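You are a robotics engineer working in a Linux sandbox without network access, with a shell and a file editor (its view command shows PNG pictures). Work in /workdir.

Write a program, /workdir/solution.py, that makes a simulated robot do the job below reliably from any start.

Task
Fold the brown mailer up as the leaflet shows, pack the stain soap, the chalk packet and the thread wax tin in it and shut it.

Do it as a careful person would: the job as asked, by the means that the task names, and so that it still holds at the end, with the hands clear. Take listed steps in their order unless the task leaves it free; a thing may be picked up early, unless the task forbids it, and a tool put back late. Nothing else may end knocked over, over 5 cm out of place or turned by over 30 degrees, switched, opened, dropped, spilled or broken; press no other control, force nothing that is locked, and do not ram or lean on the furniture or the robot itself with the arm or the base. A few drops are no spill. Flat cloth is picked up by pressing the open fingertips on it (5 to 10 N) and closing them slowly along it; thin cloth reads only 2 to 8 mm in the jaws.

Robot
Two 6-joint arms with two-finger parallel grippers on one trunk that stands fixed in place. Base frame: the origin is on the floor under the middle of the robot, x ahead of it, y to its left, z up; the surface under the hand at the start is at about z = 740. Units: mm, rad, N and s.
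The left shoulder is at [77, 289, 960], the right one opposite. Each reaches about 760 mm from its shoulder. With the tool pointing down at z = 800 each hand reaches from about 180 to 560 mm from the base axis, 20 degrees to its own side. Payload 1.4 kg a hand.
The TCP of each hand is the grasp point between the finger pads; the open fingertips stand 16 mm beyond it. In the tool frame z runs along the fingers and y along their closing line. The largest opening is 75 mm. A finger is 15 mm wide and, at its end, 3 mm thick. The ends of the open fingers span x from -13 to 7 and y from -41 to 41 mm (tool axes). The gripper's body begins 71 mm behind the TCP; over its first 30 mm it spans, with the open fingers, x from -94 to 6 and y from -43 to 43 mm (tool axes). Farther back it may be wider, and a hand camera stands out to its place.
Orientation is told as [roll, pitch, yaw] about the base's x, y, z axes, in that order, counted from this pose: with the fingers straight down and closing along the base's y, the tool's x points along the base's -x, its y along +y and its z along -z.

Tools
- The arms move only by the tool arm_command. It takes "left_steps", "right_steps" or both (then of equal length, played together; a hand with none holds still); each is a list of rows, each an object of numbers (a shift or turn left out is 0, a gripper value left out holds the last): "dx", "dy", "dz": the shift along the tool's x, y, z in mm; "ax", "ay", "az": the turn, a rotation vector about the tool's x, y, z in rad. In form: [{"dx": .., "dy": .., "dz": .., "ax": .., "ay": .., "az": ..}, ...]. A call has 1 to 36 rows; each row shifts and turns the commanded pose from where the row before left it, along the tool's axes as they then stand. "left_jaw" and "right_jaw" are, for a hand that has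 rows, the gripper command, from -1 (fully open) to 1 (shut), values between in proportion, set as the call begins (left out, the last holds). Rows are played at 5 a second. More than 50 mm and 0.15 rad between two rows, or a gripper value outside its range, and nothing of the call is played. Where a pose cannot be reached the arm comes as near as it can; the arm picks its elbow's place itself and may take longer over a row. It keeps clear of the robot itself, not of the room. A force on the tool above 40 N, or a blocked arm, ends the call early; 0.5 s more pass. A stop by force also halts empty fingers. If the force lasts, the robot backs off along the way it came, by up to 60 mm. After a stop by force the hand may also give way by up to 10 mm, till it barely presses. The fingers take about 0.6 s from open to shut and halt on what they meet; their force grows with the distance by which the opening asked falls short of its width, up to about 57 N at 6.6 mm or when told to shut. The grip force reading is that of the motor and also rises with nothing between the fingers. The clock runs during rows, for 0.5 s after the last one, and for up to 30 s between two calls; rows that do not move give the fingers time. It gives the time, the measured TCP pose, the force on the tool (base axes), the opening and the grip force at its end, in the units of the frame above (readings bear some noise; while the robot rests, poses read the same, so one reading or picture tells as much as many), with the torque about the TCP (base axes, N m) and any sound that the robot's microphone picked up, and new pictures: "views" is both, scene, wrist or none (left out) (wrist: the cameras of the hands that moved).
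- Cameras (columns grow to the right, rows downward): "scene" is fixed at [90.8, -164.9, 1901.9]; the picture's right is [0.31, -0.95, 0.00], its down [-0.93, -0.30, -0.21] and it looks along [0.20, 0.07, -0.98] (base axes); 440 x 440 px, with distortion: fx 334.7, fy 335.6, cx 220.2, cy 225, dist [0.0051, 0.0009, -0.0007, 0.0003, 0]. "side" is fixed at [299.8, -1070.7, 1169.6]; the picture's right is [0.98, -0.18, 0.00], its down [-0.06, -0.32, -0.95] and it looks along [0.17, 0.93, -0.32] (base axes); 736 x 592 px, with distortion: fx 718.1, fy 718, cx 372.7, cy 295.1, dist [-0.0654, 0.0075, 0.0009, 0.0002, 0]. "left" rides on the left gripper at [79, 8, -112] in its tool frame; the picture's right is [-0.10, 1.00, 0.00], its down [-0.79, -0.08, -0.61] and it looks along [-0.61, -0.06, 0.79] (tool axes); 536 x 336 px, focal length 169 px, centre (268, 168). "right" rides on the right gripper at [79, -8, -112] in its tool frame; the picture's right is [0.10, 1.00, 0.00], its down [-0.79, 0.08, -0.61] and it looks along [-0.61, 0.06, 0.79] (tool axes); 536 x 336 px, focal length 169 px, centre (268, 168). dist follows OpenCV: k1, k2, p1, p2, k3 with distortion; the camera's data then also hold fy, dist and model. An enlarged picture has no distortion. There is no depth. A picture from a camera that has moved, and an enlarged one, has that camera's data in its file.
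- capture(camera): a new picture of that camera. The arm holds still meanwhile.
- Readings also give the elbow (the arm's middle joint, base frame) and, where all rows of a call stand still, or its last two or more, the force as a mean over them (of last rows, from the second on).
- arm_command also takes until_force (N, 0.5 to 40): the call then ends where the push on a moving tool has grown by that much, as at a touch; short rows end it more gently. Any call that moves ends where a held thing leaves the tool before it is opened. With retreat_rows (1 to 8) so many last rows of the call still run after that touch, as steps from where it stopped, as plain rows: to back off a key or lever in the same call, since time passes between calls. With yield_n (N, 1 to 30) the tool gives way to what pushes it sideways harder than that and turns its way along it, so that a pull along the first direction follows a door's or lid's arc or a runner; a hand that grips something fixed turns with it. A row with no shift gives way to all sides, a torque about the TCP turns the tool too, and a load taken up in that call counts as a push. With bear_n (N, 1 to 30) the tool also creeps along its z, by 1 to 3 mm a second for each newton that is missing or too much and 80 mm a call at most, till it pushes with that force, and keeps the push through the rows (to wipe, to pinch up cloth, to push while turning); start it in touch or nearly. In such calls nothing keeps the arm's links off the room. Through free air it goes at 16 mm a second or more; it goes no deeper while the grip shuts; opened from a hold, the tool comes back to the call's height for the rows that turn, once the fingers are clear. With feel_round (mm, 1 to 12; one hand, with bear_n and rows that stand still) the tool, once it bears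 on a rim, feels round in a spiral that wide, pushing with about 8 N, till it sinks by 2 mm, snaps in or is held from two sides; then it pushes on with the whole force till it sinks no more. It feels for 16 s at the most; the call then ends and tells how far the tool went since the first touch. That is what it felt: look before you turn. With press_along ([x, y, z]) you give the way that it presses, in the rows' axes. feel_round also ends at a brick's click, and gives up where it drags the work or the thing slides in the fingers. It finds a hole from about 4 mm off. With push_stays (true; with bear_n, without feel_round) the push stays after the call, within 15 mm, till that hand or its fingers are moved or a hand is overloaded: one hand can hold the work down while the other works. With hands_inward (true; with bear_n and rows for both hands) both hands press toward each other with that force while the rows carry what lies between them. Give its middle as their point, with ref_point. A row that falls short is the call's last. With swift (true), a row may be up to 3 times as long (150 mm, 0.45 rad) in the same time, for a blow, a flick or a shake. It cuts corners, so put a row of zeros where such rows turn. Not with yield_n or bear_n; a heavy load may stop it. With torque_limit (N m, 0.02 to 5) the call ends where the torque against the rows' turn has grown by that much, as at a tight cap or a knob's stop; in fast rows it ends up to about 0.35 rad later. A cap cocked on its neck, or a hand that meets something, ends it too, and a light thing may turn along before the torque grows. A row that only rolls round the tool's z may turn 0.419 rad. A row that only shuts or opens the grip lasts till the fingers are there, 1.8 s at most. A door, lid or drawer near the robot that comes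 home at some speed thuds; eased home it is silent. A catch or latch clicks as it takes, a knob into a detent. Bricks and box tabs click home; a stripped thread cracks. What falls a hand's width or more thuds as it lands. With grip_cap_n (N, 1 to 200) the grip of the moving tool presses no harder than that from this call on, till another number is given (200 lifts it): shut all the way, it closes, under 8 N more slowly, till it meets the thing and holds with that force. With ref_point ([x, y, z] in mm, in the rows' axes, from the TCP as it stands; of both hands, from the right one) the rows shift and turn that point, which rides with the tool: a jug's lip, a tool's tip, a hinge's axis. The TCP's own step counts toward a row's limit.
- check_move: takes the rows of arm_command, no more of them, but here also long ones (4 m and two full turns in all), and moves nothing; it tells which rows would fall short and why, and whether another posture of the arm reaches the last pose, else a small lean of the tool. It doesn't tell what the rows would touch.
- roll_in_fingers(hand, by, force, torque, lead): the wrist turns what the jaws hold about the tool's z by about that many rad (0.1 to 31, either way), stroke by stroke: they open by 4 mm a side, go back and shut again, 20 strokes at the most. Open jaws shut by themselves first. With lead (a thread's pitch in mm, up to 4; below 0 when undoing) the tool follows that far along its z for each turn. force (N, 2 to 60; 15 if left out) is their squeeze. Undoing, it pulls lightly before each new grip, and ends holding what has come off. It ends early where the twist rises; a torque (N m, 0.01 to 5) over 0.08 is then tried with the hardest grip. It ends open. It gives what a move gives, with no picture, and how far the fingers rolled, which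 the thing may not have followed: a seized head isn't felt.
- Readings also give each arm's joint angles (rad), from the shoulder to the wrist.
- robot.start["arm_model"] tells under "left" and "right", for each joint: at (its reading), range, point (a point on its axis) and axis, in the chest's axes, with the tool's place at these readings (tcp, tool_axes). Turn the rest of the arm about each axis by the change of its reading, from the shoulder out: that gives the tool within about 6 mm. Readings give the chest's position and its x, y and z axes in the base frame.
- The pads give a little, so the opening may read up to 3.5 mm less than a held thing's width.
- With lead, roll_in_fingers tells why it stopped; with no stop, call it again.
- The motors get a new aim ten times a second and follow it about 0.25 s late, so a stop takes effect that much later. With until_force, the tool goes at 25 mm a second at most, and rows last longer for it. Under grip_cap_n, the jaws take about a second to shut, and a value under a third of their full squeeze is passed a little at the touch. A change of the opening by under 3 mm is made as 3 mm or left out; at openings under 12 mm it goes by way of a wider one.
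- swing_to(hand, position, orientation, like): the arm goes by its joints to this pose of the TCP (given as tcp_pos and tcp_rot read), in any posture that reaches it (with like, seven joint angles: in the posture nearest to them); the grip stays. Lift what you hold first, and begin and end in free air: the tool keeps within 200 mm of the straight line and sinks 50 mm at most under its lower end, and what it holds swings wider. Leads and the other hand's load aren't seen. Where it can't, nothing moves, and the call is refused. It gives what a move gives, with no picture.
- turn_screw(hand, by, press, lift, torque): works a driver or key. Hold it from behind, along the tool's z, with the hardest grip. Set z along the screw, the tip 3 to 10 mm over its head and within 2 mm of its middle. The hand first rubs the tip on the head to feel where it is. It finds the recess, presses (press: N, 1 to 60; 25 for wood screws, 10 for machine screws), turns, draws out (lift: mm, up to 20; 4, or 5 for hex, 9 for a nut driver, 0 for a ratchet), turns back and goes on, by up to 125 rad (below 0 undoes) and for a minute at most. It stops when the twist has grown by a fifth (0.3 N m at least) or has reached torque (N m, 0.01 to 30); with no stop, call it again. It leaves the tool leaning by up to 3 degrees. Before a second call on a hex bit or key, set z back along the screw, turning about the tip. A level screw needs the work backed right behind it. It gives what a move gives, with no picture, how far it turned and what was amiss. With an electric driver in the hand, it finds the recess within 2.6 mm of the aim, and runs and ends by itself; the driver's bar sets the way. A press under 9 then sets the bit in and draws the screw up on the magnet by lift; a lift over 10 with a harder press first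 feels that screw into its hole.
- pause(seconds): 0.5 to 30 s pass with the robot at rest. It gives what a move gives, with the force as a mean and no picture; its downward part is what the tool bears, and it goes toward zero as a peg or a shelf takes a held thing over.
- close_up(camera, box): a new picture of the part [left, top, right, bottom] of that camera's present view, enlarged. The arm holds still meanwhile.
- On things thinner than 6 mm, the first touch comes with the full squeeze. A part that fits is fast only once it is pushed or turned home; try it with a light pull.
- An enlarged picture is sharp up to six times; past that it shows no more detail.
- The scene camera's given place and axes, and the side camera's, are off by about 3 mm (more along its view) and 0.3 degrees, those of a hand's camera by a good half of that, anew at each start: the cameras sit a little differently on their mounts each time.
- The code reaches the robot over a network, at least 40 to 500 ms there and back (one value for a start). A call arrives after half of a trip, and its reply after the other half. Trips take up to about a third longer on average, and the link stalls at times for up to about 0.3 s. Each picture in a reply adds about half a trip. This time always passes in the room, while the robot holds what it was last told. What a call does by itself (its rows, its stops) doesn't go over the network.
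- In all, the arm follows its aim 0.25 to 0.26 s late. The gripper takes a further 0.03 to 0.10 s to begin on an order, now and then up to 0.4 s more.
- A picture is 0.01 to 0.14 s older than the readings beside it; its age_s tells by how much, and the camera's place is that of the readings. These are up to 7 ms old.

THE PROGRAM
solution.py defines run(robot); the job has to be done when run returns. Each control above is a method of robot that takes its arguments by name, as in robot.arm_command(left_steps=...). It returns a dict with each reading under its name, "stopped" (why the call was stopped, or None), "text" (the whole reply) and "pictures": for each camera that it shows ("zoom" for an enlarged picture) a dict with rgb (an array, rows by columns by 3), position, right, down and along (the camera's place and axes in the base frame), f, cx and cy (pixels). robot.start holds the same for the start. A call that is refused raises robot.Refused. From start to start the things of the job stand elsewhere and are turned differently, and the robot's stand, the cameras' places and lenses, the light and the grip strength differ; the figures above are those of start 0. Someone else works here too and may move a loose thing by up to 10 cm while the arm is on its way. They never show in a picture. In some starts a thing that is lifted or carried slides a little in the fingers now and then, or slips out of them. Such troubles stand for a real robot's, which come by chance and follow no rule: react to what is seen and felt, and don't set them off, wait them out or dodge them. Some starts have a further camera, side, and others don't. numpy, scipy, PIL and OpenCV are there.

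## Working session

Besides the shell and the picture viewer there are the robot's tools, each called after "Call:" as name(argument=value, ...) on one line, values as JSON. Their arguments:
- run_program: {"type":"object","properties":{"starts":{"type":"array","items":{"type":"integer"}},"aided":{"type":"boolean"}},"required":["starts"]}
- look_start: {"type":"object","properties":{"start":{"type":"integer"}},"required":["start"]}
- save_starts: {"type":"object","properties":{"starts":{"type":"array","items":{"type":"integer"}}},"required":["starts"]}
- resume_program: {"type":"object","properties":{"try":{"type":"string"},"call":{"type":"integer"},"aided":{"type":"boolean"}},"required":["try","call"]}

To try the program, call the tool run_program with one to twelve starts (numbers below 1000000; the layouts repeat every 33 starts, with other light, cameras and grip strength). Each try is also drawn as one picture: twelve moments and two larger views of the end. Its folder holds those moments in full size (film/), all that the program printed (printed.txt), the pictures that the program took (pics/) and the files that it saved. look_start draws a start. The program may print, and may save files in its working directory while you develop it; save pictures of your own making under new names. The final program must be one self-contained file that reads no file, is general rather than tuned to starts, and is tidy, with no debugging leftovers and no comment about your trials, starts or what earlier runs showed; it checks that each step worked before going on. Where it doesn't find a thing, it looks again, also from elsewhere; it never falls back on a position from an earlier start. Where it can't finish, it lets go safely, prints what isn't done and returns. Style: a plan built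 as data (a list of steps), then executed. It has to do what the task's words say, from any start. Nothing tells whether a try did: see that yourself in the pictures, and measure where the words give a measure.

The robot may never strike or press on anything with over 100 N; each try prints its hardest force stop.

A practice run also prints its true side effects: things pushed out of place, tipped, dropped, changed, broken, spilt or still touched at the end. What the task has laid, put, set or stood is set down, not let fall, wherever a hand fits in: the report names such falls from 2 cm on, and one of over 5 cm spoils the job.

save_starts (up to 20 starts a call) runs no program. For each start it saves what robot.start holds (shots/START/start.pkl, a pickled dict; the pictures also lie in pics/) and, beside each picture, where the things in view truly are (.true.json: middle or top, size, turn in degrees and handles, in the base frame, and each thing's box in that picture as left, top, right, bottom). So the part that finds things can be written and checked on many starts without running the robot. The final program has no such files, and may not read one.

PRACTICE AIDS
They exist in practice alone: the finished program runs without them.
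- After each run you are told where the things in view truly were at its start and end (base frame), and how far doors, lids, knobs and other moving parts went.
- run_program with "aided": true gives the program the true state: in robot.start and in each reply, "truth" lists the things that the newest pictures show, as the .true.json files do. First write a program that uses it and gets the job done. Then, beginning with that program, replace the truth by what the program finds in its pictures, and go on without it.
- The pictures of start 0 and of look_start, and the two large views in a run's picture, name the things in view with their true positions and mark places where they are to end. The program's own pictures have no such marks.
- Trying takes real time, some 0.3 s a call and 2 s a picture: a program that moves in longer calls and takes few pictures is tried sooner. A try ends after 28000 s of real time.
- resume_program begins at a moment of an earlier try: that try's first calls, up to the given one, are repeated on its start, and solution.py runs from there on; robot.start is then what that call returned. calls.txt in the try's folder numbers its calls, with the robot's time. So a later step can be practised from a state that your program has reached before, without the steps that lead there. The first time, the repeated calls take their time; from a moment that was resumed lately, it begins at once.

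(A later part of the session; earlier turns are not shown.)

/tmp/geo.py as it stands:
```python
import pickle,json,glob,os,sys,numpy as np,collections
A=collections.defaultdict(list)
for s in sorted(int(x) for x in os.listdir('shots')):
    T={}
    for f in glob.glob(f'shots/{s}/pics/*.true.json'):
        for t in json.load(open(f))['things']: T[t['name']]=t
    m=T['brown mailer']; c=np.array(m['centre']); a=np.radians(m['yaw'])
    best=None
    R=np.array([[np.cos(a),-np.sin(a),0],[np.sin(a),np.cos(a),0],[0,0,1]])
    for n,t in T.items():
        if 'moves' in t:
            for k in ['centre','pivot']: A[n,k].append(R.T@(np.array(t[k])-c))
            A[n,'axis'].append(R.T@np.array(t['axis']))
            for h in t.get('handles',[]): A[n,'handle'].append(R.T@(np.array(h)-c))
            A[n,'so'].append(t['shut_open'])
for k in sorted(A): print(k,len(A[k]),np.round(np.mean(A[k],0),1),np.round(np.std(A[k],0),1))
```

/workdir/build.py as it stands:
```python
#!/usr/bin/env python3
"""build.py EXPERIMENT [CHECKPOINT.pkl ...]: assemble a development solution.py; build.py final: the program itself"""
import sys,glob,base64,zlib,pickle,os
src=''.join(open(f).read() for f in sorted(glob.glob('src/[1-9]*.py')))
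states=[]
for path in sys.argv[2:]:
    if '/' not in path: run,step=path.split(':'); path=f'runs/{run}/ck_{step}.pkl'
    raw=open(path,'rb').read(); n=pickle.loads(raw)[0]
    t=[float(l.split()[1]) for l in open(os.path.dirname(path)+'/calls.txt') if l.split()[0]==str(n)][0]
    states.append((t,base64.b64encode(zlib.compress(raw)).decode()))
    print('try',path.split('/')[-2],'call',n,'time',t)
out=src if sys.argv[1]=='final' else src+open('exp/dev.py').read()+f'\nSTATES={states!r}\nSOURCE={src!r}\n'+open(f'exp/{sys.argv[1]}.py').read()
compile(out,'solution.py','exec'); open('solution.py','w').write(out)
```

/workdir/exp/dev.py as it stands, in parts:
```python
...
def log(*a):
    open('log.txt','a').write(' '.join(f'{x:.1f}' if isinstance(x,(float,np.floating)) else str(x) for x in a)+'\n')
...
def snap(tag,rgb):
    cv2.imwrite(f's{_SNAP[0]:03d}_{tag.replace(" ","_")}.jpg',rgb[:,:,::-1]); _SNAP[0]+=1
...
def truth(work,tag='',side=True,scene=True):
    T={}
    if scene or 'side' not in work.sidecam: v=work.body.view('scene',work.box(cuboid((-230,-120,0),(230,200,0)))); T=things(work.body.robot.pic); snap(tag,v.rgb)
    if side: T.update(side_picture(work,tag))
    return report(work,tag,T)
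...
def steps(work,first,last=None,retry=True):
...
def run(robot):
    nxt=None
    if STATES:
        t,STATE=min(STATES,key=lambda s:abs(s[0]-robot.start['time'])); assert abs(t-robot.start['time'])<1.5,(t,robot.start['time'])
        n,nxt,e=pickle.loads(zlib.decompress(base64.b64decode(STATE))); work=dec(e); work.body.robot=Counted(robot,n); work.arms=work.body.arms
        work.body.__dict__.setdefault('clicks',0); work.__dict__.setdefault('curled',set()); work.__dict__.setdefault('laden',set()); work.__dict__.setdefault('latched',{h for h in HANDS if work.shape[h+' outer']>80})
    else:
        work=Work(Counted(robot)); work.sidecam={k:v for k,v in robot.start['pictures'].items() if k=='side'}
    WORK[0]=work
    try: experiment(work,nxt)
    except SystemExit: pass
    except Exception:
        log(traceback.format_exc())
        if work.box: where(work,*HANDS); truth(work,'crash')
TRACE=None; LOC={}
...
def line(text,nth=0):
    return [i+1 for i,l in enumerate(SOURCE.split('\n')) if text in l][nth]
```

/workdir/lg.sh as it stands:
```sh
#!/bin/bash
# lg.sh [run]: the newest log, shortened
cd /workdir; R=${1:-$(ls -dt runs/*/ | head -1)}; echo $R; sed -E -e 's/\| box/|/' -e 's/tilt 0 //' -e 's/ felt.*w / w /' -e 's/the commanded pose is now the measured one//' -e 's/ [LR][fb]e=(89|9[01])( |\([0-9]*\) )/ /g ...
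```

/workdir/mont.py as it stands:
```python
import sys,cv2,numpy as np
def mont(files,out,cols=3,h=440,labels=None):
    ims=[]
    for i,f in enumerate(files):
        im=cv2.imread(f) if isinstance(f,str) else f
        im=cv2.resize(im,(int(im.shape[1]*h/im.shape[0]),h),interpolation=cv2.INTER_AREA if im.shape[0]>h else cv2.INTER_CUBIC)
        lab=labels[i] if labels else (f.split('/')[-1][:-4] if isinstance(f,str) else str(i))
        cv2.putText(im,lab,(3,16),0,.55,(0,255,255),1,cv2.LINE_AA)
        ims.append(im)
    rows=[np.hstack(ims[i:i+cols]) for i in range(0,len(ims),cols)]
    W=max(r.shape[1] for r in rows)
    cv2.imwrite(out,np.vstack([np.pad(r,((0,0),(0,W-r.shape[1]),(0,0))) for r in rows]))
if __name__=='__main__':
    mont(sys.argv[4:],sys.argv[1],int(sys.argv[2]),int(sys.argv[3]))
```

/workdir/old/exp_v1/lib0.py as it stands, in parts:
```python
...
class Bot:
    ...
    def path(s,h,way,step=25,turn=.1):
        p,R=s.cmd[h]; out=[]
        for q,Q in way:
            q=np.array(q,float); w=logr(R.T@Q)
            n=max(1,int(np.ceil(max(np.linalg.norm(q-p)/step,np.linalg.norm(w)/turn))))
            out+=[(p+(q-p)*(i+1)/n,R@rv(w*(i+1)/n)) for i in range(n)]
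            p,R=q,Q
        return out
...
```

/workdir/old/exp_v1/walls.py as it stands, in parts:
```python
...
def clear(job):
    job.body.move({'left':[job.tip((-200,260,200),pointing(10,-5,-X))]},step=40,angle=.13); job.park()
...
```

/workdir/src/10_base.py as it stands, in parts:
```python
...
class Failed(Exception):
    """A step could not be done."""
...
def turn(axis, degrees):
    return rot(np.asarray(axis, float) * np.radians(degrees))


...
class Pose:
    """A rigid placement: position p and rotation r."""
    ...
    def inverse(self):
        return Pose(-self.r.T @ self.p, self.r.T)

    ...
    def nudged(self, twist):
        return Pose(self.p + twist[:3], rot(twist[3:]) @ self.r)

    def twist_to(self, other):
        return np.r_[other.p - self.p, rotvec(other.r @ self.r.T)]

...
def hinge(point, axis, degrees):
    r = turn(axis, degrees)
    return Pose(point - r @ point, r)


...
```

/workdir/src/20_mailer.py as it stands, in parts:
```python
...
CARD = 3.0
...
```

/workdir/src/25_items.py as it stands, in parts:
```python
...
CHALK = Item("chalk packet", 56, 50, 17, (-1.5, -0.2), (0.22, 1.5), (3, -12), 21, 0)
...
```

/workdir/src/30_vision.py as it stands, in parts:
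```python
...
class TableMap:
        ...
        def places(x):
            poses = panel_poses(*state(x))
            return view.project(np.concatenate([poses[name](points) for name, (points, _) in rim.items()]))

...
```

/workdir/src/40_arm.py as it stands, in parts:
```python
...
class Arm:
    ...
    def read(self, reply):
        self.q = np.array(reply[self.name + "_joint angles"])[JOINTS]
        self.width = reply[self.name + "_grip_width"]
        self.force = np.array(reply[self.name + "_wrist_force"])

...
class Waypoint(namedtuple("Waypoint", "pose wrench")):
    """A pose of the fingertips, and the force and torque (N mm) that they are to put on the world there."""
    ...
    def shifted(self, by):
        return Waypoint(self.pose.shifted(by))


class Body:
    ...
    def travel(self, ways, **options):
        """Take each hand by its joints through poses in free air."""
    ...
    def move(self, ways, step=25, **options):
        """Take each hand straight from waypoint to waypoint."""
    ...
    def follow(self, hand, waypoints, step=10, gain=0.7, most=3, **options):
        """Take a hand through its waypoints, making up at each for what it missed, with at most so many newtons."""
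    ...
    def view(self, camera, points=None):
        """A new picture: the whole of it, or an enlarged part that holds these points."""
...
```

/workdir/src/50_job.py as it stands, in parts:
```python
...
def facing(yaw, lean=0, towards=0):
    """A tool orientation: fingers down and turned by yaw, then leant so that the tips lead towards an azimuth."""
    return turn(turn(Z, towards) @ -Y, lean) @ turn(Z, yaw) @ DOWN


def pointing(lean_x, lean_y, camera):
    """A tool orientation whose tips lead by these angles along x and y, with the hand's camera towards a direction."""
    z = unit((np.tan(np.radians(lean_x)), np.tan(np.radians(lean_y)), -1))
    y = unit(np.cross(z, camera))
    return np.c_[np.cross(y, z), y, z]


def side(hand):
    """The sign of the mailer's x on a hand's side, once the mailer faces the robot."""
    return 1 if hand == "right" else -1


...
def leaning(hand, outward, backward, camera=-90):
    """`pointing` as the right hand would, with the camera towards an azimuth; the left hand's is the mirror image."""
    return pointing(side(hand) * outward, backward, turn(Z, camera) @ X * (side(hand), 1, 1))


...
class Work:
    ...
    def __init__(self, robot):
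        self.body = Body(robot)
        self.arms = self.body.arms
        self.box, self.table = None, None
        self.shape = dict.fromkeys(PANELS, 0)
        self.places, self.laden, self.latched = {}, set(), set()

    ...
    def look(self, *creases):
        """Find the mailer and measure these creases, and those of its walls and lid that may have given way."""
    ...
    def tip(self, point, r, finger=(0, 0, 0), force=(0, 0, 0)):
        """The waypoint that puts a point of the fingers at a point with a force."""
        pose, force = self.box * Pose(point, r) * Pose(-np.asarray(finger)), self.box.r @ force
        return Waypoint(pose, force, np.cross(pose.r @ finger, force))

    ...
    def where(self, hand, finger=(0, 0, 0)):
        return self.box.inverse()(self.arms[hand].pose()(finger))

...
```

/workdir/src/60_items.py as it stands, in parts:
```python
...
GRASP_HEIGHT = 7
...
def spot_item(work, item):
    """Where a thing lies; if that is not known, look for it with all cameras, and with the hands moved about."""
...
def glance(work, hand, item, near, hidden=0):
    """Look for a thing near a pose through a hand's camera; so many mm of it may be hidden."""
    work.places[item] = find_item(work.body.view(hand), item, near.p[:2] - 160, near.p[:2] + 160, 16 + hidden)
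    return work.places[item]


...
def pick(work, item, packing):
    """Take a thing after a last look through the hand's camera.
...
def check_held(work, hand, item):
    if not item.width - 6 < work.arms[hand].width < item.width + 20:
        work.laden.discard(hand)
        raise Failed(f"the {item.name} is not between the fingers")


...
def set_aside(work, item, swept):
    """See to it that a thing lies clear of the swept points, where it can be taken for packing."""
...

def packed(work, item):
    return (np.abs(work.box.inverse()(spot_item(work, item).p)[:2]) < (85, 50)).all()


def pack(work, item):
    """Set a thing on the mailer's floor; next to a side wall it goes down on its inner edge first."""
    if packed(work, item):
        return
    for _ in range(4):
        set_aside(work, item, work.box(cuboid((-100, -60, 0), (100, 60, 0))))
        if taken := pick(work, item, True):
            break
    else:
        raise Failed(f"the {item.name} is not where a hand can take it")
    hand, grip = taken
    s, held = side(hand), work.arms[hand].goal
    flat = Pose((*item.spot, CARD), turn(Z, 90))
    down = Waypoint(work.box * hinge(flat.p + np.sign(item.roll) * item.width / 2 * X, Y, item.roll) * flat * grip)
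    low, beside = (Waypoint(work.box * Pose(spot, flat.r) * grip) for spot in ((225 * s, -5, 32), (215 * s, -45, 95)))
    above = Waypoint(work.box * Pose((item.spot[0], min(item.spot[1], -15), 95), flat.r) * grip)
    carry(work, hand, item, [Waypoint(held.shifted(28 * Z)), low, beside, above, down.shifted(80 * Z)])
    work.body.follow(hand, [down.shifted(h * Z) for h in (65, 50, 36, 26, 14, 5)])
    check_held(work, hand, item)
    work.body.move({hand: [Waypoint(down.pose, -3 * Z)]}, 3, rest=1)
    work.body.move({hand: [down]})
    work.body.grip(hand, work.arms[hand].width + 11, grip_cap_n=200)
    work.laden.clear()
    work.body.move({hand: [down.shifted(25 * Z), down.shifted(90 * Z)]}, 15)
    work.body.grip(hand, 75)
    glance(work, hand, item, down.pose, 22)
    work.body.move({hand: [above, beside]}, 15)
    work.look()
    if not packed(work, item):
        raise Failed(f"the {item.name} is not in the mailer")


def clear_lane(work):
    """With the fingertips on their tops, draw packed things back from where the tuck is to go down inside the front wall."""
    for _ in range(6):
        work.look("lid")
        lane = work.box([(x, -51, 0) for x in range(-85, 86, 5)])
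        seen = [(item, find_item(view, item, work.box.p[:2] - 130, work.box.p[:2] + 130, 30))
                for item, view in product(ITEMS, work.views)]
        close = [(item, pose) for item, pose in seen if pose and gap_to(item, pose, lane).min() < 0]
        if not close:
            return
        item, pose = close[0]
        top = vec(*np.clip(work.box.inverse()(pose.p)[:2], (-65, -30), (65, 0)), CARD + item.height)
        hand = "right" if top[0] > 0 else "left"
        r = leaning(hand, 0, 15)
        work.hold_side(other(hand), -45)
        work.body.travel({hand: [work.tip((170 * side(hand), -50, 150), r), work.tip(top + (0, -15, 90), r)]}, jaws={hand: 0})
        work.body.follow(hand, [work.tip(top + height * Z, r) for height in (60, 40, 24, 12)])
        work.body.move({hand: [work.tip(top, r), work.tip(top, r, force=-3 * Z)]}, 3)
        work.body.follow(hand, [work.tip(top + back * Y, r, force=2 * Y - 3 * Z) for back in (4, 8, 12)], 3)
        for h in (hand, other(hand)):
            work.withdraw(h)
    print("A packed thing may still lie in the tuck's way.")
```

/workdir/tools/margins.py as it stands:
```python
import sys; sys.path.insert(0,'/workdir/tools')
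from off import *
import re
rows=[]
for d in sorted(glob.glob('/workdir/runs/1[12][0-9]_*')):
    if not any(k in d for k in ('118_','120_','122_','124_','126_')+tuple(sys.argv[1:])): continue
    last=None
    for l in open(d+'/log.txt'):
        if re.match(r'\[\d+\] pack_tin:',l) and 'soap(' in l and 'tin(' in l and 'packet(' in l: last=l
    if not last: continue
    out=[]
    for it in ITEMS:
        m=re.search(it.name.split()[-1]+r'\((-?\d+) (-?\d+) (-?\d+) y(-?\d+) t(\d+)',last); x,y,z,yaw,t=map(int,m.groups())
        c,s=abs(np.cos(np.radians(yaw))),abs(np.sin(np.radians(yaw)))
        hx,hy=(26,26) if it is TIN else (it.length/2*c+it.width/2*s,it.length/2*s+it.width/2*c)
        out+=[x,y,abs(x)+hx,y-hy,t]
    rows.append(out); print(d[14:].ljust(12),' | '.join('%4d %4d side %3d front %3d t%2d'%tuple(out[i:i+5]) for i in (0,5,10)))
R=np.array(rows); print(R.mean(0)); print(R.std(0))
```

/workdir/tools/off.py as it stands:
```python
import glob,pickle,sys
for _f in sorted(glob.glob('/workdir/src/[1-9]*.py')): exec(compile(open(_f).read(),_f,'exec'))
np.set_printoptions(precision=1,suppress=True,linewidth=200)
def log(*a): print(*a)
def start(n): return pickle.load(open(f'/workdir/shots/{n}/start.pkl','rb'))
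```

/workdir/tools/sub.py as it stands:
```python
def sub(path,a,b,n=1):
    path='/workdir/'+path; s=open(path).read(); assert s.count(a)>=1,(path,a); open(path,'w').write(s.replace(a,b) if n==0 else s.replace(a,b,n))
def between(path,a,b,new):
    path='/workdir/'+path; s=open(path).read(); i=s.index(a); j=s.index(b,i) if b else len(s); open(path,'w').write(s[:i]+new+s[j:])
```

Call:
resume_program(try="126_start83", call=41, aided=true)

```text
start 83: the program ran to its end; ended at 160 s after 49 calls; force stops 0; side effects: none; picture: runs/135_start83/film.png
truly, at the start (base frame, mm): brown mailer middle [551.0, 210.0, 741.0], turned 65.0 degrees; stain soap middle [641.0, 537.0, 749.0], turned -88.0 degrees; brown mailer inside top [547.0, 211.0, 743.0], turned 65.0 degrees; chalk packet middle [556.0, 517.0, 748.0], turned 42.0 degrees; thread wax tin middle [687.0, -256.0, 748.0], turned 53.0 degrees; brown mailer tuck flap middle [295.0, 327.0, 741.0], turned to -0.0 degrees (shut 90.0, open 0.0); brown mailer lid middle [378.0, 289.0, 741.0], turned to -0.0 degrees (shut 90.0, open 0.0); brown mailer right lid wing middle [427.0, 397.0, 741.0], turned to 0.0 degrees (shut 90.0, open 0.0); brown mailer left inner wall middle [462.0, 16.0, 741.0], turned to 0.0 degrees (shut 90.0, open 0.0); brown mailer left back ear middle [412.0, 133.0, 741.0], turned to 0.0 degrees (shut 90.0, open 0.0); brown mailer left lid wing middle [328.0, 182.0, 741.0], turned to 0.0 degrees (shut 90.0, open 0.0); brown mailer back wall middle [464.0, 250.0, 741.0], turned to -0.0 degrees (shut 90.0, open 0.0); brown mailer left wall top middle [478.0, 50.0, 741.0], turned to 0.0 degrees (shut 90.0, open 0.0); brown mailer right back ear middle [518.0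, 365.0, 741.0], turned to 0.0 degrees (shut 90.0, open 0.0); brown mailer left outer wall middle [493.0, 84.0, 741.0], turned to 0.0 degrees (shut 90.0, open 0.0); brown mailer right outer wall middle [609.0, 335.0, 741.0], turned to 0.0 degrees (shut 90.0, open 0.0)
truly, at the end (base frame, mm): brown mailer middle [551.0, 210.0, 741.0], turned 65.0 degrees; stain soap middle [547.0, 526.0, 749.0], turned -156.0 degrees; brown mailer inside top [547.0, 211.0, 743.0], turned 65.0 degrees; chalk packet middle [424.0, 525.0, 748.0], turned 32.0 degrees; thread wax tin middle [687.0, -256.0, 748.0], turned 53.0 degrees; brown mailer tuck flap middle [295.0, 327.0, 741.0], turned to -0.0 degrees (shut 90.0, open 0.0); brown mailer left lid wing middle [328.0, 182.0, 741.0], turned to 0.0 degrees (shut 90.0, open 0.0); brown mailer lid middle [378.0, 289.0, 741.0], turned to -0.0 degrees (shut 90.0, open 0.0); brown mailer left back ear middle [412.0, 133.0, 741.0], turned to 0.0 degrees (shut 90.0, open 0.0); brown mailer back wall middle [464.0, 250.0, 741.0], turned to -0.0 degrees (shut 90.0, open 0.0); brown mailer right lid wing middle [427.0, 397.0, 741.0], turned to 0.0 degrees (shut 90.0, open 0.0); brown mailer right back ear middle [518.0, 365.0, 741.0], turned to 0.0 degrees (shut 90.0, open 0.0); brown mailer left outer wall middle [493.0, 84.0, 741.0], turned to 0.0 degrees (shut 90.0, open 0.0); brown mailer left wall top middle [478.0, 50.0, 741.0], turned to 0.0 degrees (shut 90.0, open 0.0); brown mailer left inner wall middle [462.0, 16.0, 741.0], turned to 0.0 degrees (shut 90.0, open 0.0)
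truly, parts that move: brown mailer tuck flap turns from 90 (shut) to 0 (open) degrees: -0 at the start, -0 to -0 on the way, -0 at the end; brown mailer lid turns from 90 (shut) to 0 (open) degrees: -0 at the start, -0 to -0 on the way, -0 at the end; brown mailer right lid wing turns from 90 (shut) to 0 (open) degrees: 0 at the start, 0 to 0 on the way, 0 at the end; brown mailer left inner wall turns from 90 (shut) to 0 (open) degrees: 0 at the start, 0 to 0 on the way, 0 at the end; brown mailer left back ear turns from 90 (shut) to 0 (open) degrees: 0 at the start, 0 to 0 on the way, 0 at the end; brown mailer left lid wing turns from 90 (shut) to 0 (open) degrees: 0 at the start, 0 to 0 on the way, 0 at the end; brown mailer back wall turns from 90 (shut) to 0 (open) degrees: -0 at the start, -0 to -0 on the way, -0 at the end; brown mailer left wall top turns from 90 (shut) to 0 (open) degrees: 0 at the start, 0 to 0 on the way, 0 at the end
```

Call:
resume_program(try="126_start106", call=41, aided=true)

```text
start 106: the program ran to its end; ended at 198 s after 65 calls; force stops 0; side effects: none; picture: runs/136_start106/film.png
truly, at the start (base frame, mm): brown mailer middle [486.0, 77.0, 741.0], turned -136.0 degrees; stain soap middle [474.0, 332.0, 749.0], turned 1.0 degrees; brown mailer inside top [489.0, 74.0, 743.0], turned -136.0 degrees; chalk packet middle [742.0, 310.0, 748.0], turned 130.0 degrees; thread wax tin middle [441.0, -304.0, 748.0], turned -101.0 degrees; brown mailer right inner wall middle [332.0, -71.0, 741.0], turned to 0.0 degrees (shut 90.0, open 0.0); brown mailer right wall top middle [359.0, -45.0, 741.0], turned to 0.0 degrees (shut 90.0, open 0.0); brown mailer right outer wall middle [387.0,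 -19.0, 741.0], turned to 0.0 degrees (shut 90.0, open 0.0); brown mailer right front ear middle [329.0, 57.0, 741.0], turned to -0.0 degrees (shut 90.0, open 0.0); brown mailer right back ear middle [460.0, -80.0, 741.0], turned to 0.0 degrees (shut 90.0, open 0.0); brown mailer front wall middle [420.0, 146.0, 741.0], turned to 0.0 degrees (shut 90.0, open 0.0); brown mailer right lid wing middle [533.0, -143.0, 741.0], turned to 0.0 degrees (shut 90.0, open 0.0); brown mailer left front ear middle [513.0, 233.0, 741.0], turned to -0.0 degrees (shut 90.0, open 0.0); brown mailer back wall middle [553.0, 7.0, 741.0], turned to -0.0 degrees (shut 90.0, open 0.0); brown mailer lid middle [618.0, -61.0, 741.0], turned to -0.0 degrees (shut 90.0, open 0.0); brown mailer left outer wall middle [586.0, 172.0, 741.0], turned to 0.0 degrees (shut 90.0, open 0.0)
truly, at the end (base frame, mm): brown mailer middle [460.0, 54.0, 741.0], turned -129.0 degrees; stain soap middle [385.0, 393.0, 749.0], turned 17.0 degrees; brown mailer inside top [463.0, 52.0, 743.0], turned -129.0 degrees; chalk packet middle [507.0, 394.0, 748.0], turned 102.0 degrees; thread wax tin middle [392.0, -397.0, 748.0], turned -115.0 degrees; brown mailer right inner wall middle [325.0, -110.0, 742.0], turned to -0.0 degrees (shut 90.0, open 0.0); brown mailer front wall middle [386.0, 115.0, 742.0], turned to 0.0 degrees (shut 90.0, open 0.0); brown mailer right wall top middle [349.0, -82.0, 742.0], turned to -0.0 degrees (shut 90.0, open 0.0); brown mailer left front ear middle [468.0, 213.0, 742.0], turned to 0.0 degrees (shut 90.0, open 0.0); brown mailer right outer wall middle [373.0, -52.0, 742.0], turned to 0.0 degrees (shut 90.0, open 0.0); brown mailer right back ear middle [452.0, -104.0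, 742.0], turned to 0.0 degrees (shut 90.0, open 0.0); brown mailer right front ear middle [306.0, 16.0, 742.0], turned to 0.0 degrees (shut 90.0, open 0.0); brown mailer right lid wing middle [533.0, -158.0, 742.0], turned to 0.0 degrees (shut 90.0, open 0.0); brown mailer left outer wall middle [548.0, 161.0, 742.0], turned to 0.3 degrees (shut 90.0, open 0.0); brown mailer left wall top middle [572.0, 190.0, 742.0], turned to 0.0 degrees (shut 90.0, open 0.0)
truly, parts that move: brown mailer right inner wall turns from 90 (shut) to 0 (open) degrees: 0 at the start, 0 to 0 on the way, -0 at the end; brown mailer right wall top turns from 90 (shut) to 0 (open) degrees: 0 at the start, 0 to 0 on the way, -0 at the end; brown mailer right outer wall turns from 90 (shut) to 0 (open) degrees: 0 at the start, 0 to 0 on the way, 0 at the end; brown mailer right front ear turns from 90 (shut) to 0 (open) degrees: -0 at the start, -0 to -0 on the way, 0 at the end; brown mailer right back ear turns from 90 (shut) to 0 (open) degrees: 0 at the start, 0 to 0 on the way, 0 at the end; brown mailer front wall turns from 90 (shut) to 0 (open) degrees: 0 at the start, 0 to 0 on the way, 0 at the end; brown mailer right lid wing turns from 90 (shut) to 0 (open) degrees: 0 at the start, 0 to 0 on the way, 0 at the end; brown mailer left front ear turns from 90 (shut) to 0 (open) degrees: -0 at the start, -0 to -0 on the way, 0 at the end
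```

```bash
cd /workdir && for r in $(ls -dt runs/*/ | head -2); do echo $r; cut -c1-200 $r/log.txt; done
```

```text
runs/136_start106/
    [43] right thread wax tin: 442 -303 90 true 441 -304 748 y-101 t0
    [57] right thread wax tin: 391 -396 180 true 392 -397 748 y-115 t0
    [61] left stain soap: 478 331 180 true 474 332 749 y1 t0
    [75] left stain soap: 390 392 17 true 385 393 749 y17 t0
    drag 1350 tip [714.  314.2 822.5] goal [717.3 312.9 830.5] force [-6.1 -0.2  2.7] strain [ 2.2  0.3 -0.2]
    [77] left chalk packet: 741 308 130 true 742 310 748 y130 t0
    drag 1356 tip [772.4 315.2 789.3] goal [774.1 308.8 792.4] force [-8.9  0.1  3.1] strain [12.6  0.7 -0.7]
    drag 1356 tip [784.6 312.1 769.7] goal [786.9 309.  774.6] force [-10.3   0.2   3.3] strain [24.5  1.9 -2.5]
    drag 1356 tip [791.1 311.4 761.9] goal [791.2 309.1 763. ] force [-11.8  -0.4   3.8] strain [30.   2.4 -3.6]
    drag 1358 tip [650.5 298.1 756.7] goal [651.2 306.4 757. ] force [ 6.2 -0.6  2. ] strain [-7.8  0.5  4.1]
    [86] scene chalk packet: 606 303 128 true 603 300 748 y128 t0
    [88] left chalk packet: 607 301 128 true 603 300 748 y128 t0
    [102] left chalk packet: 513 392 102 true 507 394 748 y102 t0
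[106] clear_table:  | box 460 54 -129 tilt 0 err 2.9 0.5 -0.4
END calls 106
runs/135_start83/
    [43] left stain soap: 659 543 93 true 641 537 749 y-88 t0
    [45] left chalk packet: 567 519 43 true 556 517 748 y42 t0
    [59] left chalk packet: 433 526 31 true 424 525 748 y32 t0
    drag 1350 tip [633.9 537.2 833.4] goal [638.2 534.7 838.1] force [-6.8 -3.1  1.1] strain [2.4 0.7 0.2]
    [61] left stain soap: 649 536 92 true 641 537 749 y-88 t0
    drag 1356 tip [676.7 551.8 789.9] goal [680.7 549.3 795.8] force [-7.9 -3.2  1.7] strain [7.1 3.4 0.2]
    drag 1356 tip [689.8 554.1 774.1] goal [691.4 553.6 776.2] force [-7.8 -3.8  2.7] strain [ 7.   3.4 -0.2]
    drag 1356 tip [695.9 554.6 763.2] goal [694.9 555.1 764. ] force [-8.3 -3.7  1.9] strain [ 0.1  0.1 -0.1]
    drag 1358 tip [563.6 497.  752.6] goal [565.2 502.4 758. ] force [5.3 2.  1.6] strain [-7.  -2.8  3.9]
    [70] scene stain soap: 518 479 90 true 510 478 749 y-89 t0
    [72] left stain soap: 519 480 92 true 510 478 749 y-89 t0
    [86] left stain soap: 560 528 24 true 547 526 749 y-156 t0
[90] clear_table:  | box 551 210 65 tilt 0 err 6.6 1.0 0.3
END calls 90
```

```bash
cd /workdir && cat > exp/t1.py <<'E'
def experiment(work,nxt):
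    global TRACE,STOP,SIDE
    STOP=True
    work.look()
    for v in work.views: snap('v',v.rgb)
    item=CHALK; hand='left'; s=-1
    at=Pose((-55,-30,21),turn(Z,90))
    for roll in (18,):
        grip=Pose(10*Z,facing(0,15,0))
        grasp=work.box*at*Pose(10*Z,turn(X,roll*-1)@facing(0,15,0))
        log('grasp r',work.box.r.T@grasp.r)
        work.body.travel({hand:[work.tip((-200,-50,170),work.box.r.T@grasp.r),Waypoint(grasp*Pose(-110*Z))]},jaws={hand:66})
        snap('w',work.body.view(hand).rgb)
        work.body.follow(hand,[Waypoint(grasp*Pose(-b*Z)) for b in (70,45,25,12,0)])
        where(work,hand); truth(work,'at')
        work.body.grip(hand,0,rest=6,grip_cap_n=25); where(work,hand); truth(work,'shut')
        rel=(work.box*at).inverse()*grasp
        down=Waypoint(work.box*Pose((*item.spot,CARD),turn(Z,90))*rel)
        work.body.move({hand:[Waypoint(grasp.shifted(12*Z)),down.shifted(30*Z)]},10); where(work,hand); truth(work,'over')
        work.body.follow(hand,[down.shifted(h*Z) for h in (20,12,5)])
        work.body.move({hand: [Waypoint(down.pose, -3 * Z)]}, 3, rest=1)
        work.body.move({hand: [down]})
        work.body.grip(hand, work.arms[hand].width + 11, grip_cap_n=200)
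        work.body.move({hand: [down.shifted(25 * Z), down.shifted(110 * Z)]}, 15)
        work.look()
E
python3 build.py t1 132_start109:pack_packet_1; python3 mont.py v/a.png 3 400 runs/132_start109/s036* runs/132_start109/s037* runs/132_start109/s038*
```

```text
try 132_start109 call 552 time 1107.1
```

View /workdir/v/a.png

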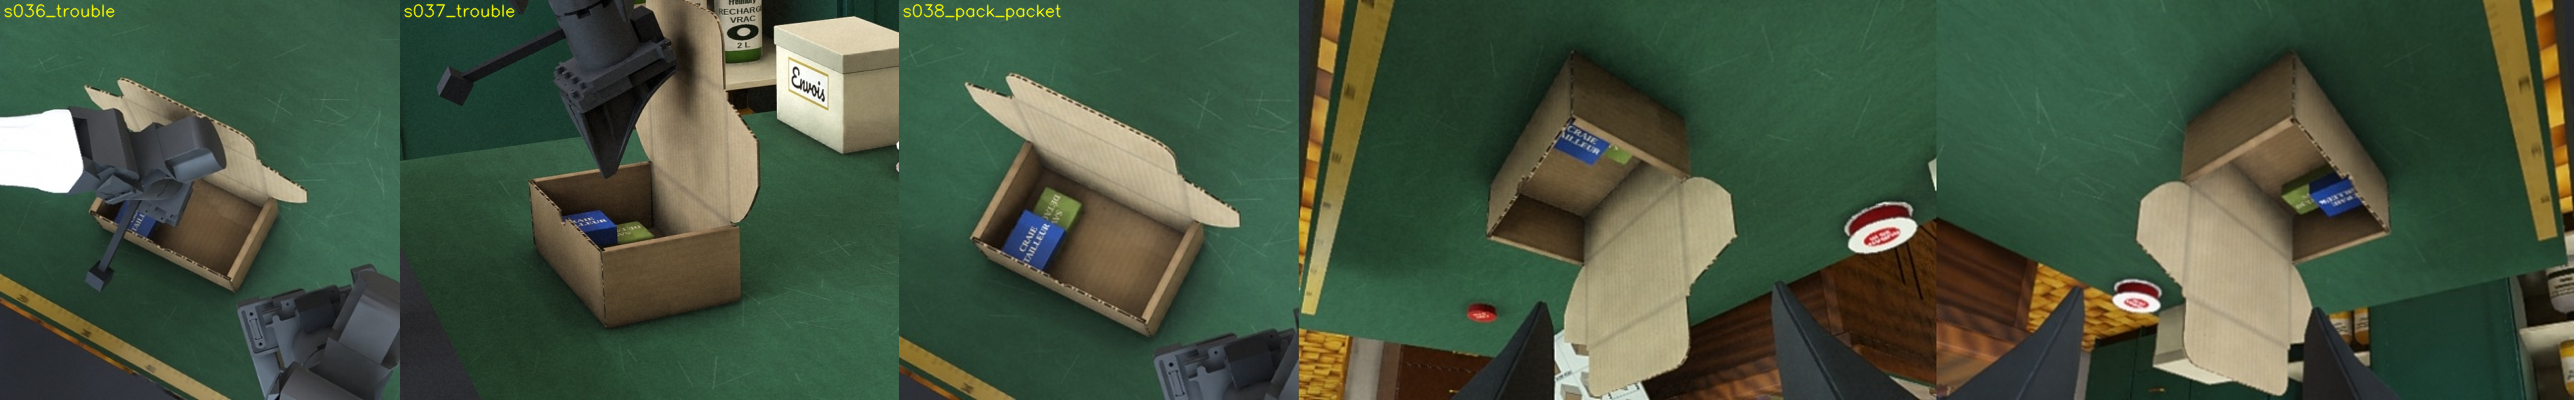

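```bash
cd /workdir && sed -i 's/Pose(10\*Z,turn(X,roll\*-1)@facing(0,15,0))/Pose(6*Z,turn(X,3)@facing(0,12,0))/; s/at=Pose((-55,-30,21)/at=Pose((-55,-24,21)/' exp/t1.py && python3 build.py t1 132_start109:pack_packet_1
```

```text
try 132_start109 call 552 time 1107.1
```

Call:
resume_program(try="132_start109", call=552, aided=true)

```text
start 109: the program ran to its end; ended at 1148 s after 34 calls; force stops 1, the hardest at 40 N; side effects: none; picture: runs/137_start109/film.png
truly, at the start (base frame, mm): brown mailer middle [356.0, -152.0, 741.0], turned -81.0 degrees; stain soap middle [274.0, 190.0, 749.0], turned -127.0 degrees; brown mailer inside top [360.0, -152.0, 743.0], turned -81.0 degrees; chalk packet middle [461.0, 257.0, 748.0], turned -2.0 degrees; thread wax tin middle [445.0, -458.0, 748.0], turned -133.0 degrees; brown mailer left inner wall middle [322.0, 58.0, 741.0], turned to 0.0 degrees (shut 90.0, open 0.0); brown mailer right outer wall middle [378.0, -289.0, 741.0], turned to 0.0 degrees (shut 90.0, open 0.0); brown mailer left wall top middle [328.0, 21.0, 741.0], turned to 0.0 degrees (shut 90.0, open 0.0); brown mailer right wall top middle [384.0, -326.0, 741.0], turned to 0.0 degrees (shut 90.0, open 0.0); brown mailer right front ear middle [282.0, -293.0, 741.0], turned to -0.0 degrees (shut 90.0, open 0.0); brown mailer left outer wall middle [334.0, -16.0, 741.0], turned to 0.0 degrees (shut 90.0, open 0.0); brown mailer right back ear middle [469.0, -263.0, 741.0], turned to 0.0 degrees (shut 90.0, open 0.0); brown mailer front wall middle [261.0, -167.0, 741.0], turned to 0.0 degrees (shut 90.0, open 0.0); brown mailer right inner wall middle [389.0, -363.0, 741.0], turned to 0.0 degrees (shut 90.0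, open 0.0); brown mailer back wall middle [451.0, -137.0, 741.0], turned to -0.0 degrees (shut 90.0, open 0.0); brown mailer left back ear middle [429.0, -11.0, 741.0], turned to 0.0 degrees (shut 90.0, open 0.0)
truly, at the end (base frame, mm): brown mailer middle [390.0, 6.0, 741.0], turned -86.0 degrees; stain soap middle [387.0, 62.0, 752.0], turned -178.0 degrees; brown mailer inside top [394.0, 6.0, 743.0], turned -86.0 degrees; chalk packet middle [372.0, 2.0, 751.0], turned 4.0 degrees; thread wax tin middle [445.0, -458.0, 748.0], turned -133.0 degrees; brown mailer left lid wing middle [447.0, 127.0, 871.0], turned to 0.2 degrees (shut 90.0, open 0.0); brown mailer left wall top middle [384.0, 106.0, 810.0], turned to 91.2 degrees (shut 90.0, open 0.0); brown mailer right lid wing middle [462.0, -108.0, 871.0], turned to 0.1 degrees (shut 90.0, open 0.0); brown mailer right wall top middle [396.0, -94.0, 810.0], turned to 90.6 degrees (shut 90.0, open 0.0); brown mailer tuck flap middle [458.0, 10.0, 961.0], turned to -0.7 degrees (shut 90.0, open 0.0); brown mailer left front ear middle [350.0, 103.0, 775.0], turned to 89.5 degrees (shut 90.0, open 0.0); brown mailer left outer wall middle [384.0, 109.0, 776.0], turned to 89.6 degrees (shut 90.0, open 0.0); brown mailer left inner wall middle [384.0, 102.0, 776.0], turned to 88.2 degrees (shut 90.0, open 0.0); brown mailer right front ear middle [362.0, -96.0, 775.0], turned to 89.5 degrees (shut 90.0, open 0.0); brown mailer left back ear middle [418.0, 108.0, 775.0], turned to 89.5 degrees (shut 90.0, open 0.0); brown mailer right outer wall middle [397.0, -98.0, 776.0], turned to 89.6 degrees (shut 90.0, open 0.0)
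truly, parts that move: brown mailer left inner wall turns from 90 (shut) to 0 (open) degrees: 0 at the start, 0 to 110.7 on the way, 88.2 at the end; brown mailer right outer wall turns from 90 (shut) to 0 (open) degrees: 0 at the start, -0.1 to 90.6 on the way, 89.6 at the end; brown mailer left wall top turns from 90 (shut) to 0 (open) degrees: 0 at the start, 0 to 98.5 on the way, 91.2 at the end; brown mailer right wall top turns from 90 (shut) to 0 (open) degrees: 0 at the start, -0.5 to 91.8 on the way, 90.6 at the end; brown mailer right front ear turns from 90 (shut) to 0 (open) degrees: -0 at the start, -16.5 to 151.5 on the way, 89.5 at the end; brown mailer left outer wall turns from 90 (shut) to 0 (open) degrees: 0 at the start, -0.1 to 90.4 on the way, 89.6 at the end; brown mailer right back ear turns from 90 (shut) to 0 (open) degrees: 0 at the start, -23.5 to 153.7 on the way, 89.5 at the end; brown mailer front wall turns from 90 (shut) to 0 (open) degrees: 0 at the start, -2.5 to 142.5 on the way, 89.4 at the end
```

```bash
cd /workdir && ./lg.sh
```

```text
runs/137_start109/
[558] : front=90 back=90 | 387 7 -88 err 3.5 0.6 -0.1 soap(-55 1 12 y-90 t0) packet(-55 -30 29 y89 t0)
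grasp r [[-0.  -1.  -0.1]
 [-1.   0.   0.2]
 [-0.2  0.1 -1. ]]
     l tip [-51.3 -23.2  28.7] miss [3.7 0.8 1.7] read [-1.4 -0.1 -2.4] w 65.6
[567] at: front=89 back=90 lid=-3 | 386 7 -88 err 4.5 0.6 -0.1 soap(-56 1 12 y-90 t0) packet(-56 -29 29 y89 t0)
     l tip [-52.2 -24.   27.2] miss [ 2.8 -0.   0.2] read [ 0.9  2.1 -4. ] w 49.3
[570] shut: front=89 back=90 lid=-2 | 386 7 -88 err 4.5 0.6 -0.1 soap(-56 2 12 y-90 t0) packet(-53 -29 29 y89 t0)
     l tip [ -0.1 -10.8  36.5] miss [-3.1  1.2 -2.5] read [ 5.2  5.  -0.6] w 49.3
[573] over: floor=3 front=89 back=90 | 386 7 -88 tilt 3 err 4.5 0.6 -0.1 soap(-56 2 15 y-90 t3) packet(-1 -17 39 y90 t1)
[586] : front=90 back=90 | 390 6 -86 err 4.9 0.9 -0.5 soap(-56 1 12 y-92 t0) packet(3 -18 11 y90 t0)
```

```bash
cd /workdir && sed -n 1,40p tools/geo.py | cut -c1-220; cat exp/t2.py; python3 tools/margins.py 132 2>&1 | tail -20
```

```text
# offline geometry of the hands, for clearance checks and drawings
def _box(x,y,h,d=8):
    g=[np.linspace(a,b,max(2,int(abs(b-a)/d)+2)) for a,b in (x,y,h)]
    P=np.stack(np.meshgrid(*g,indexing='ij'),-1); m=np.ones(P.shape[:3],bool); m[1:-1,1:-1,1:-1]=False
    return P[m]*[1,1,-1]
def _cyl(a,b,r,d=9):
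    a,b=np.array(a,float),np.array(b,float);w=unit(b-a);u=unit(np.cross(w,X if abs(w[0])<.9 else Y));v=np.cross(w,u)
    t=np.linspace(0,2*np.pi,max(6,int(6.28*r/d)),endpoint=False);ring=np.cos(t)[:,None]*u+np.sin(t)[:,None]*v
    return np.concatenate([a+(b-a)*s+ring*r for s in np.linspace(0,1,int(np.linalg.norm(b-a)/d)+2)]+[a+ring*r/2,b+ring*r/2])
def _finger():
    P=[]
    for h in list(np.arange(0,30,2.))+list(np.arange(30,76,4.)):
        lo=np.interp(h,[0,54,60,64,76],[-6,-55,-72,-94,-94]); t=np.interp(h,[0,22,70,76],[2.5,7,23,24])
        for x in np.linspace(lo,6,max(3,int((6-lo)/4))):
            P+=[(x,0,-h),(x,t*np.interp(x,[-94,-20,6],[.45,1,1]),-h)]
        for y in np.linspace(0,t,max(2,int(t/3)))[1:-1]: P+=[(6,y,-h)]
    return np.array(P)
FINGER=_finger()
PLATE=np.concatenate([_box((-84,9),(-43,43),(87,105)),_box((-42,6),(-30,30),(76,87)),_box((-88,-67),(-20,20),(105,130)),_cyl((-44,0,-105),(-44,0,-212),29)])
def hand_points(arm,q,opening):
    tip,P,A=arm.chain(q); s=1 if arm.name=='left' else -1
    cam=np.concatenate([_cyl((-15,0,-143),(92,0,-143),7),_box((72,102),(-14+8*s,14+8*s),(120,152))])
    f=FINGER+[0,opening/2,0]
    w=tip((-44,0,-182)); out=A[4]*np.sign(A[4]@(P[4]-w)); out=-out if (P[4]-w)@(tip.p-P[0])*0<0 else out
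    parts={'f+':tip(f),'f-':tip(f*[1,-1,1]),'body':tip(PLATE),'cam':tip(cam),
      'j5':_cyl(w+out*30,w+out*98,31),'j4':_cyl(P[3]-A[3]*38,P[3]+A[3]*38,34),'link':_cyl(P[3],w+out*65,26),'fore':_cyl(P[2]+(P[3]-P[2])*.3+np.cross(unit(P[3]-P[2]),A[3])*35*np.sign(np.cross(P[3]-P[2],A[3])[2]),P[3],34,1
    return parts
def panel_gap(name,pose,pts):
    d=pose.inverse()(pts); poly=np.array(PANELS[name][3],float); a=poly; b=np.roll(poly,-1,0); e=b-a
    w=d[:,None,:2]-a; t=np.clip((w*e).sum(-1)/(e*e).sum(-1),0,1); dist=np.linalg.norm(w-t[...,None]*e,axis=-1).min(1)
    y=d[:,1:2]; cross=((a[:,1]>y)!=(b[:,1]>y))&(d[:,0:1]<a[:,0]+(y-a[:,1])*e[:,0]/np.where(e[:,1]==0,1e-9,e[:,1]))
    dist=np.where(cross.sum(1)%2==1,0,dist)
    return np.hypot(dist,np.maximum(np.abs(d[:,2]-1.5)-1.5,0))
def clearances(parts,box,angles,limit=15):
    out={}; poses=panel_poses(box,angles)
    for k,pts in parts.items():
        for n,p in poses.items():
            d=p.inverse()(pts); poly=np.array(PANELS[n][3]); m=(np.abs(d[:,2])<limit+3)&(d[:,:2]>poly.min(0)-limit).all(1)&(d[:,:2]<poly.max(0)+limit).all(1)
            if m.any():
                g=panel_gap(n,p,pts[m]).min()
PLAYS=dict(crease_back=10,crease_front=9,fold_front=17,fold_back=13,fold_ears=42,roll_side=50,pack=20,fold_wing=28,shut_lid=40)
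ARMED=[None]; _play2=Body.play
def play2(self,commands,*a,**k):
    _play2(self,commands,*a,**k)
    if ARMED[0] is not None:
        ARMED[0]-=1
        if ARMED[0]<=0: ARMED[0]=None; raise Failed('INJECTED')
Body.play=play2
def spoil(i,kind,value):
    step=PLAN[i]; done=[]
    def action(work,*a):
        if not done:
            done.append(1); log('INJECT',kind,value,'in',TAG[0])
            if kind=='abort': ARMED[0]=value
            else: work.box=on_table(*(work.box.p[:2]+value[:2]),work.box.yaw+value[2])
        try: step.action(work,*a)
        finally: ARMED[0]=None
    action.__name__=step.action.__name__
    PLAN[i]=step._replace(action=action)
def experiment(work,nxt):
    global TRACE,HOLDS
    seed=int(abs(work.body.robot.start['left_tcp_pos'][0])*10+abs(work.body.robot.start['right_tcp_pos'][1])*10)
    rng=np.random.default_rng(seed)
    ids=[i for i,s in enumerate(PLAN[:-1]) if s.action.__name__ in PLAYS]
    if not nxt:
        for i in [*rng.choice(ids,3,replace=False),len(PLAN)-1]:
            n=PLAYS[PLAN[i].action.__name__]; spoil(i,'abort',int(rng.integers(n//4,n)))
    steps(work,nxt)
124_start71   -57    5 side  81 front -31 t 0 |   -1  -22 side  27 front -51 t 0 |   55   32 side  81 front   6 t 0
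124_start72   -60    3 side  84 front -34 t 0 |    0  -16 side  28 front -41 t 0 |   50   -1 side  76 front -27 t23
124_start73   -59    2 side  82 front -34 t 0 |    1  -19 side  26 front -47 t 0 |   52   35 side  78 front   9 t 0
124_start74   -58    0 side  82 front -37 t 0 |    2  -20 side  30 front -45 t 0 |   54   26 side  80 front   0 t 0
124_start75   -56    3 side  79 front -33 t 0 |   -3  -16 side  30 front -46 t 0 |   61   28 side  87 front   2 t 0
124_start77   -59    5 side  83 front -31 t 0 |    1  -19 side  29 front -44 t 0 |   53   29 side  79 front   3 t 0
124_start79   -59    1 side  84 front -36 t 0 |    1  -21 side  29 front -46 t 0 |   55   28 side  81 front   2 t 0
126_start100  -58    1 side  82 front -36 t 0 |    0  -19 side  25 front -47 t 0 |   53   29 side  79 front   3 t 0
126_start106  -55    0 side  78 front -36 t 0 |    2  -17 side  27 front -45 t 0 |   54   30 side  80 front   4 t 0
126_start78   -58   -3 side  82 front -40 t 0 |   -2  -23 side  27 front -51 t 0 |   54   18 side  80 front  -8 t 0
126_start79   -58    6 side  83 front -31 t 0 |    2  -20 side  30 front -45 t 0 |   53   27 side  79 front   1 t 0
126_start80   -53   -2 side  76 front -38 t 0 |   -5  -24 side  33 front -49 t21 |   55   26 side  81 front   0 t 0
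126_start81   -60   -1 side  84 front -37 t 0 |    1  -21 side  29 front -46 t 0 |   55   21 side  81 front  -5 t 0
126_start82   -66    3 side  92 front -35 t 0 |  -14  -27 side  42 front -57 t 0 |   65   21 side  91 front  -5 t 0
126_start83   -57   -2 side  80 front -38 t 0 |    1  -22 side  26 front -50 t 0 |   54   29 side  80 front   3 t 0
126_start84   -57    3 side  80 front -33 t 0 |    0  -20 side  25 front -48 t 0 |   51   31 side  77 front   5 t 0
126_start85   -57    1 side  81 front -35 t 0 |   13  -27 side  44 front -60 t 0 |   56   33 side  82 front   7 t 0
126_start99   -57    0 side  80 front -36 t 0 |    0  -23 side  25 front -51 t 0 |   53   28 side  79 front   2 t 0
[-57.5   2.9  81.9 -34.    0.    0.5 -20.4  28.4 -47.7   0.4  54.7  28.2  80.7   2.2   3.6]
[ 1.8  2.9  2.4  2.9  0.   3.   2.6  3.4  3.3  2.8  2.3  5.4  2.3  5.4 24. ]
```

```bash
cd /workdir && python3 - <<'E'
s=open('src/60_items.py').read()
a=s.index('def packed('); b=s.index('def clear_lane')
new='''def packed(work, item):
    return (np.abs(work.box.inverse()(spot_item(work, item).p)[:2]) < (85, 50)).all()


def set_down(work, hand, item, down, heights):
    """Lower a held thing on to the mailer's floor, let go of it there and look at it from above."""
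    work.body.follow(hand, [down.shifted(h * Z) for h in heights])
    check_held(work, hand, item)
    work.body.move({hand: [Waypoint(down.pose, -3 * Z)]}, 3, rest=1)
    work.body.move({hand: [down]})
    work.body.grip(hand, work.arms[hand].width + 11, grip_cap_n=200)
    work.laden.clear()
    work.retakes[item] = 0
    work.body.move({hand: [down.shifted(25 * Z), down.shifted(90 * Z)]}, 15)
    work.body.grip(hand, 75)
    glance(work, hand, item, down.pose, 22)


def bring_in(work, item):
    """Set a thing on the mailer's floor; next to a side wall it goes down on its inner edge first."""
    for _ in range(4):
        set_aside(work, item, work.box([(x, y, 0) for x in range(-100, 101, 25) for y in range(-60, 61, 30)]))
        work.look()
        if taken := pick(work, item, True):
            break
    else:
        raise Failed(f"the {item.name} is not where a hand can take it")
    hand, grip = taken
    s, held = side(hand), work.arms[hand].goal
    flat = Pose((*item.spot, CARD), turn(Z, 90))
    down = Waypoint(work.box * hinge(flat.p + np.sign(item.roll) * item.width / 2 * X, Y, item.roll) * flat * grip)
    low, beside = (Waypoint(work.box * Pose(spot, flat.r) * grip) for spot in ((225 * s, -5, 32), (215 * s, -45, 95)))
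    above = Waypoint(work.box * Pose((item.spot[0], min(item.spot[1], -15), 95), flat.r) * grip)
    work.retakes[item] = 3
    carry(work, hand, item, [Waypoint(held.shifted(28 * Z)), low, beside, above, down.shifted(80 * Z)])
    set_down(work, hand, item, down, (65, 50, 36, 26, 14, 5))
    work.body.move({hand: [above, beside]}, 15)


def retake(work, item):
    """Take up a thing that has slipped out of the fingers into the mailer, and set it down in its own third of the floor."""
    def astride(x, y, z):
        x, y = np.clip((x, y), (-60, -28), (60, 24))
        return work.tip((x, y, z), pointing(np.interp(x, (-60, -40, 40, 60), (-13, 0, 0, 13)), np.interp(y, (-28, 24), (11, 38)), -Y))

    pose = work.places[item]
    x, y, _ = work.box.inverse()(pose.p)
    hand = "right" if x > 0 else "left"
    gate = work.tip((200 * side(hand), -45, 130), leaning(hand, 0, 20))
    work.retakes[item] -= 1
    work.body.travel({hand: [gate, astride(x, y, 120)]}, jaws={hand: 75}, rest=3)
    x, y, _ = work.box.inverse()((glance(work, hand, item, pose, 22) or pose).p)
    work.places[item] = None
    work.body.follow(hand, [astride(x, y, z) for z in (85, 62, 46, 34)], jaws={hand: item.width + 18})
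    work.body.move({hand: [Waypoint(astride(x, y, CARD + GRASP_HEIGHT).pose, -2 * Z)]}, 4)
    work.body.grip(hand, 0, rest=6, grip_cap_n=25)
    work.laden.add(hand)
    check_held(work, hand, item)
    lane, y = np.clip(item.spot[0], -52, 52), max(y + 5, -15)
    work.body.move({hand: [astride(x, y, 38), astride(lane, y, 38)]}, 8)
    set_down(work, hand, item, astride(lane, y, CARD + GRASP_HEIGHT), (22, 12, 5))
    work.body.move({hand: [astride(lane, -15, 120), gate]}, 15)


def pack(work, item):
    if not packed(work, item):
        bring_in(work, item)
    elif work.retakes.get(item):
        retake(work, item)
    work.look()
    if not packed(work, item):
        raise Failed(f"the {item.name} is not in the mailer")


'''
open('src/60_items.py','w').write(s[:a]+new+s[b:])
import sys; sys.path.insert(0,'tools')
from sub import sub
sub('src/50_job.py','self.places, self.laden, self.latched = {}, set(), set()','self.places, self.retakes, self.laden, self.latched = {}, {}, set(), set()')
sub('exp/dev.py',"work.__dict__.setdefault('curled',set());","work.__dict__.setdefault('retakes',{});")
E
cat > exp/t3.py <<'E'
_carry=carry
def carry(work,hand,item,waypoints,step=25):
    if len(waypoints)==5 and DROP.get(item.name.split()[-1]) is not None:
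        x=DROP.pop(item.name.split()[-1]); beside,above=waypoints[2:4]
        if x=='down': _carry(work,hand,item,waypoints,step); log('INJECT drop',item.name,x); work.body.grip(hand,work.arms[hand].width+9)
        else:
            a,b=(work.box.inverse()(w.pose.p)[0] for w in (beside,above)); t=np.clip((x*side(hand)-a)/(b-a),0,1)
            _carry(work,hand,item,waypoints[:3]+[Waypoint(beside.pose.nudged(beside.pose.twist_to(above.pose)*t))],step)
            log('INJECT drop',item.name,x); work.body.grip(hand,work.arms[hand].width+9); work.body.move({hand:[above]})
        work.body.grip(hand,0); check_held(work,hand,item)
    _carry(work,hand,item,waypoints,step)
def experiment(work,nxt):
    global TRACE
    TRACE=lambda f,l,n: 2 if f=='retake' and l in (line('work.body.grip(hand, 0, rest=6, grip_cap_n=25)',1),line('work.body.move({hand: [Waypoint(astride(x, y, CARD + GRASP')) else 0
    steps(work,nxt,'clear_lane' if nxt else None)
E
cat > tools/drop.sh <<'E'
#!/bin/bash
# drop.sh "dict(soap=..)" RUN:STEP...
cd /workdir; (echo "DROP=$1"; cat exp/t3.py) > exp/t4.py; shift; python3 build.py t4 "$@"
E
chmod +x tools/drop.sh; tools/drop.sh "dict(soap=80,packet=30,tin='down')" 132_start107:pack_soap
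```

```text
try 132_start107 call 455 time 898.4
```

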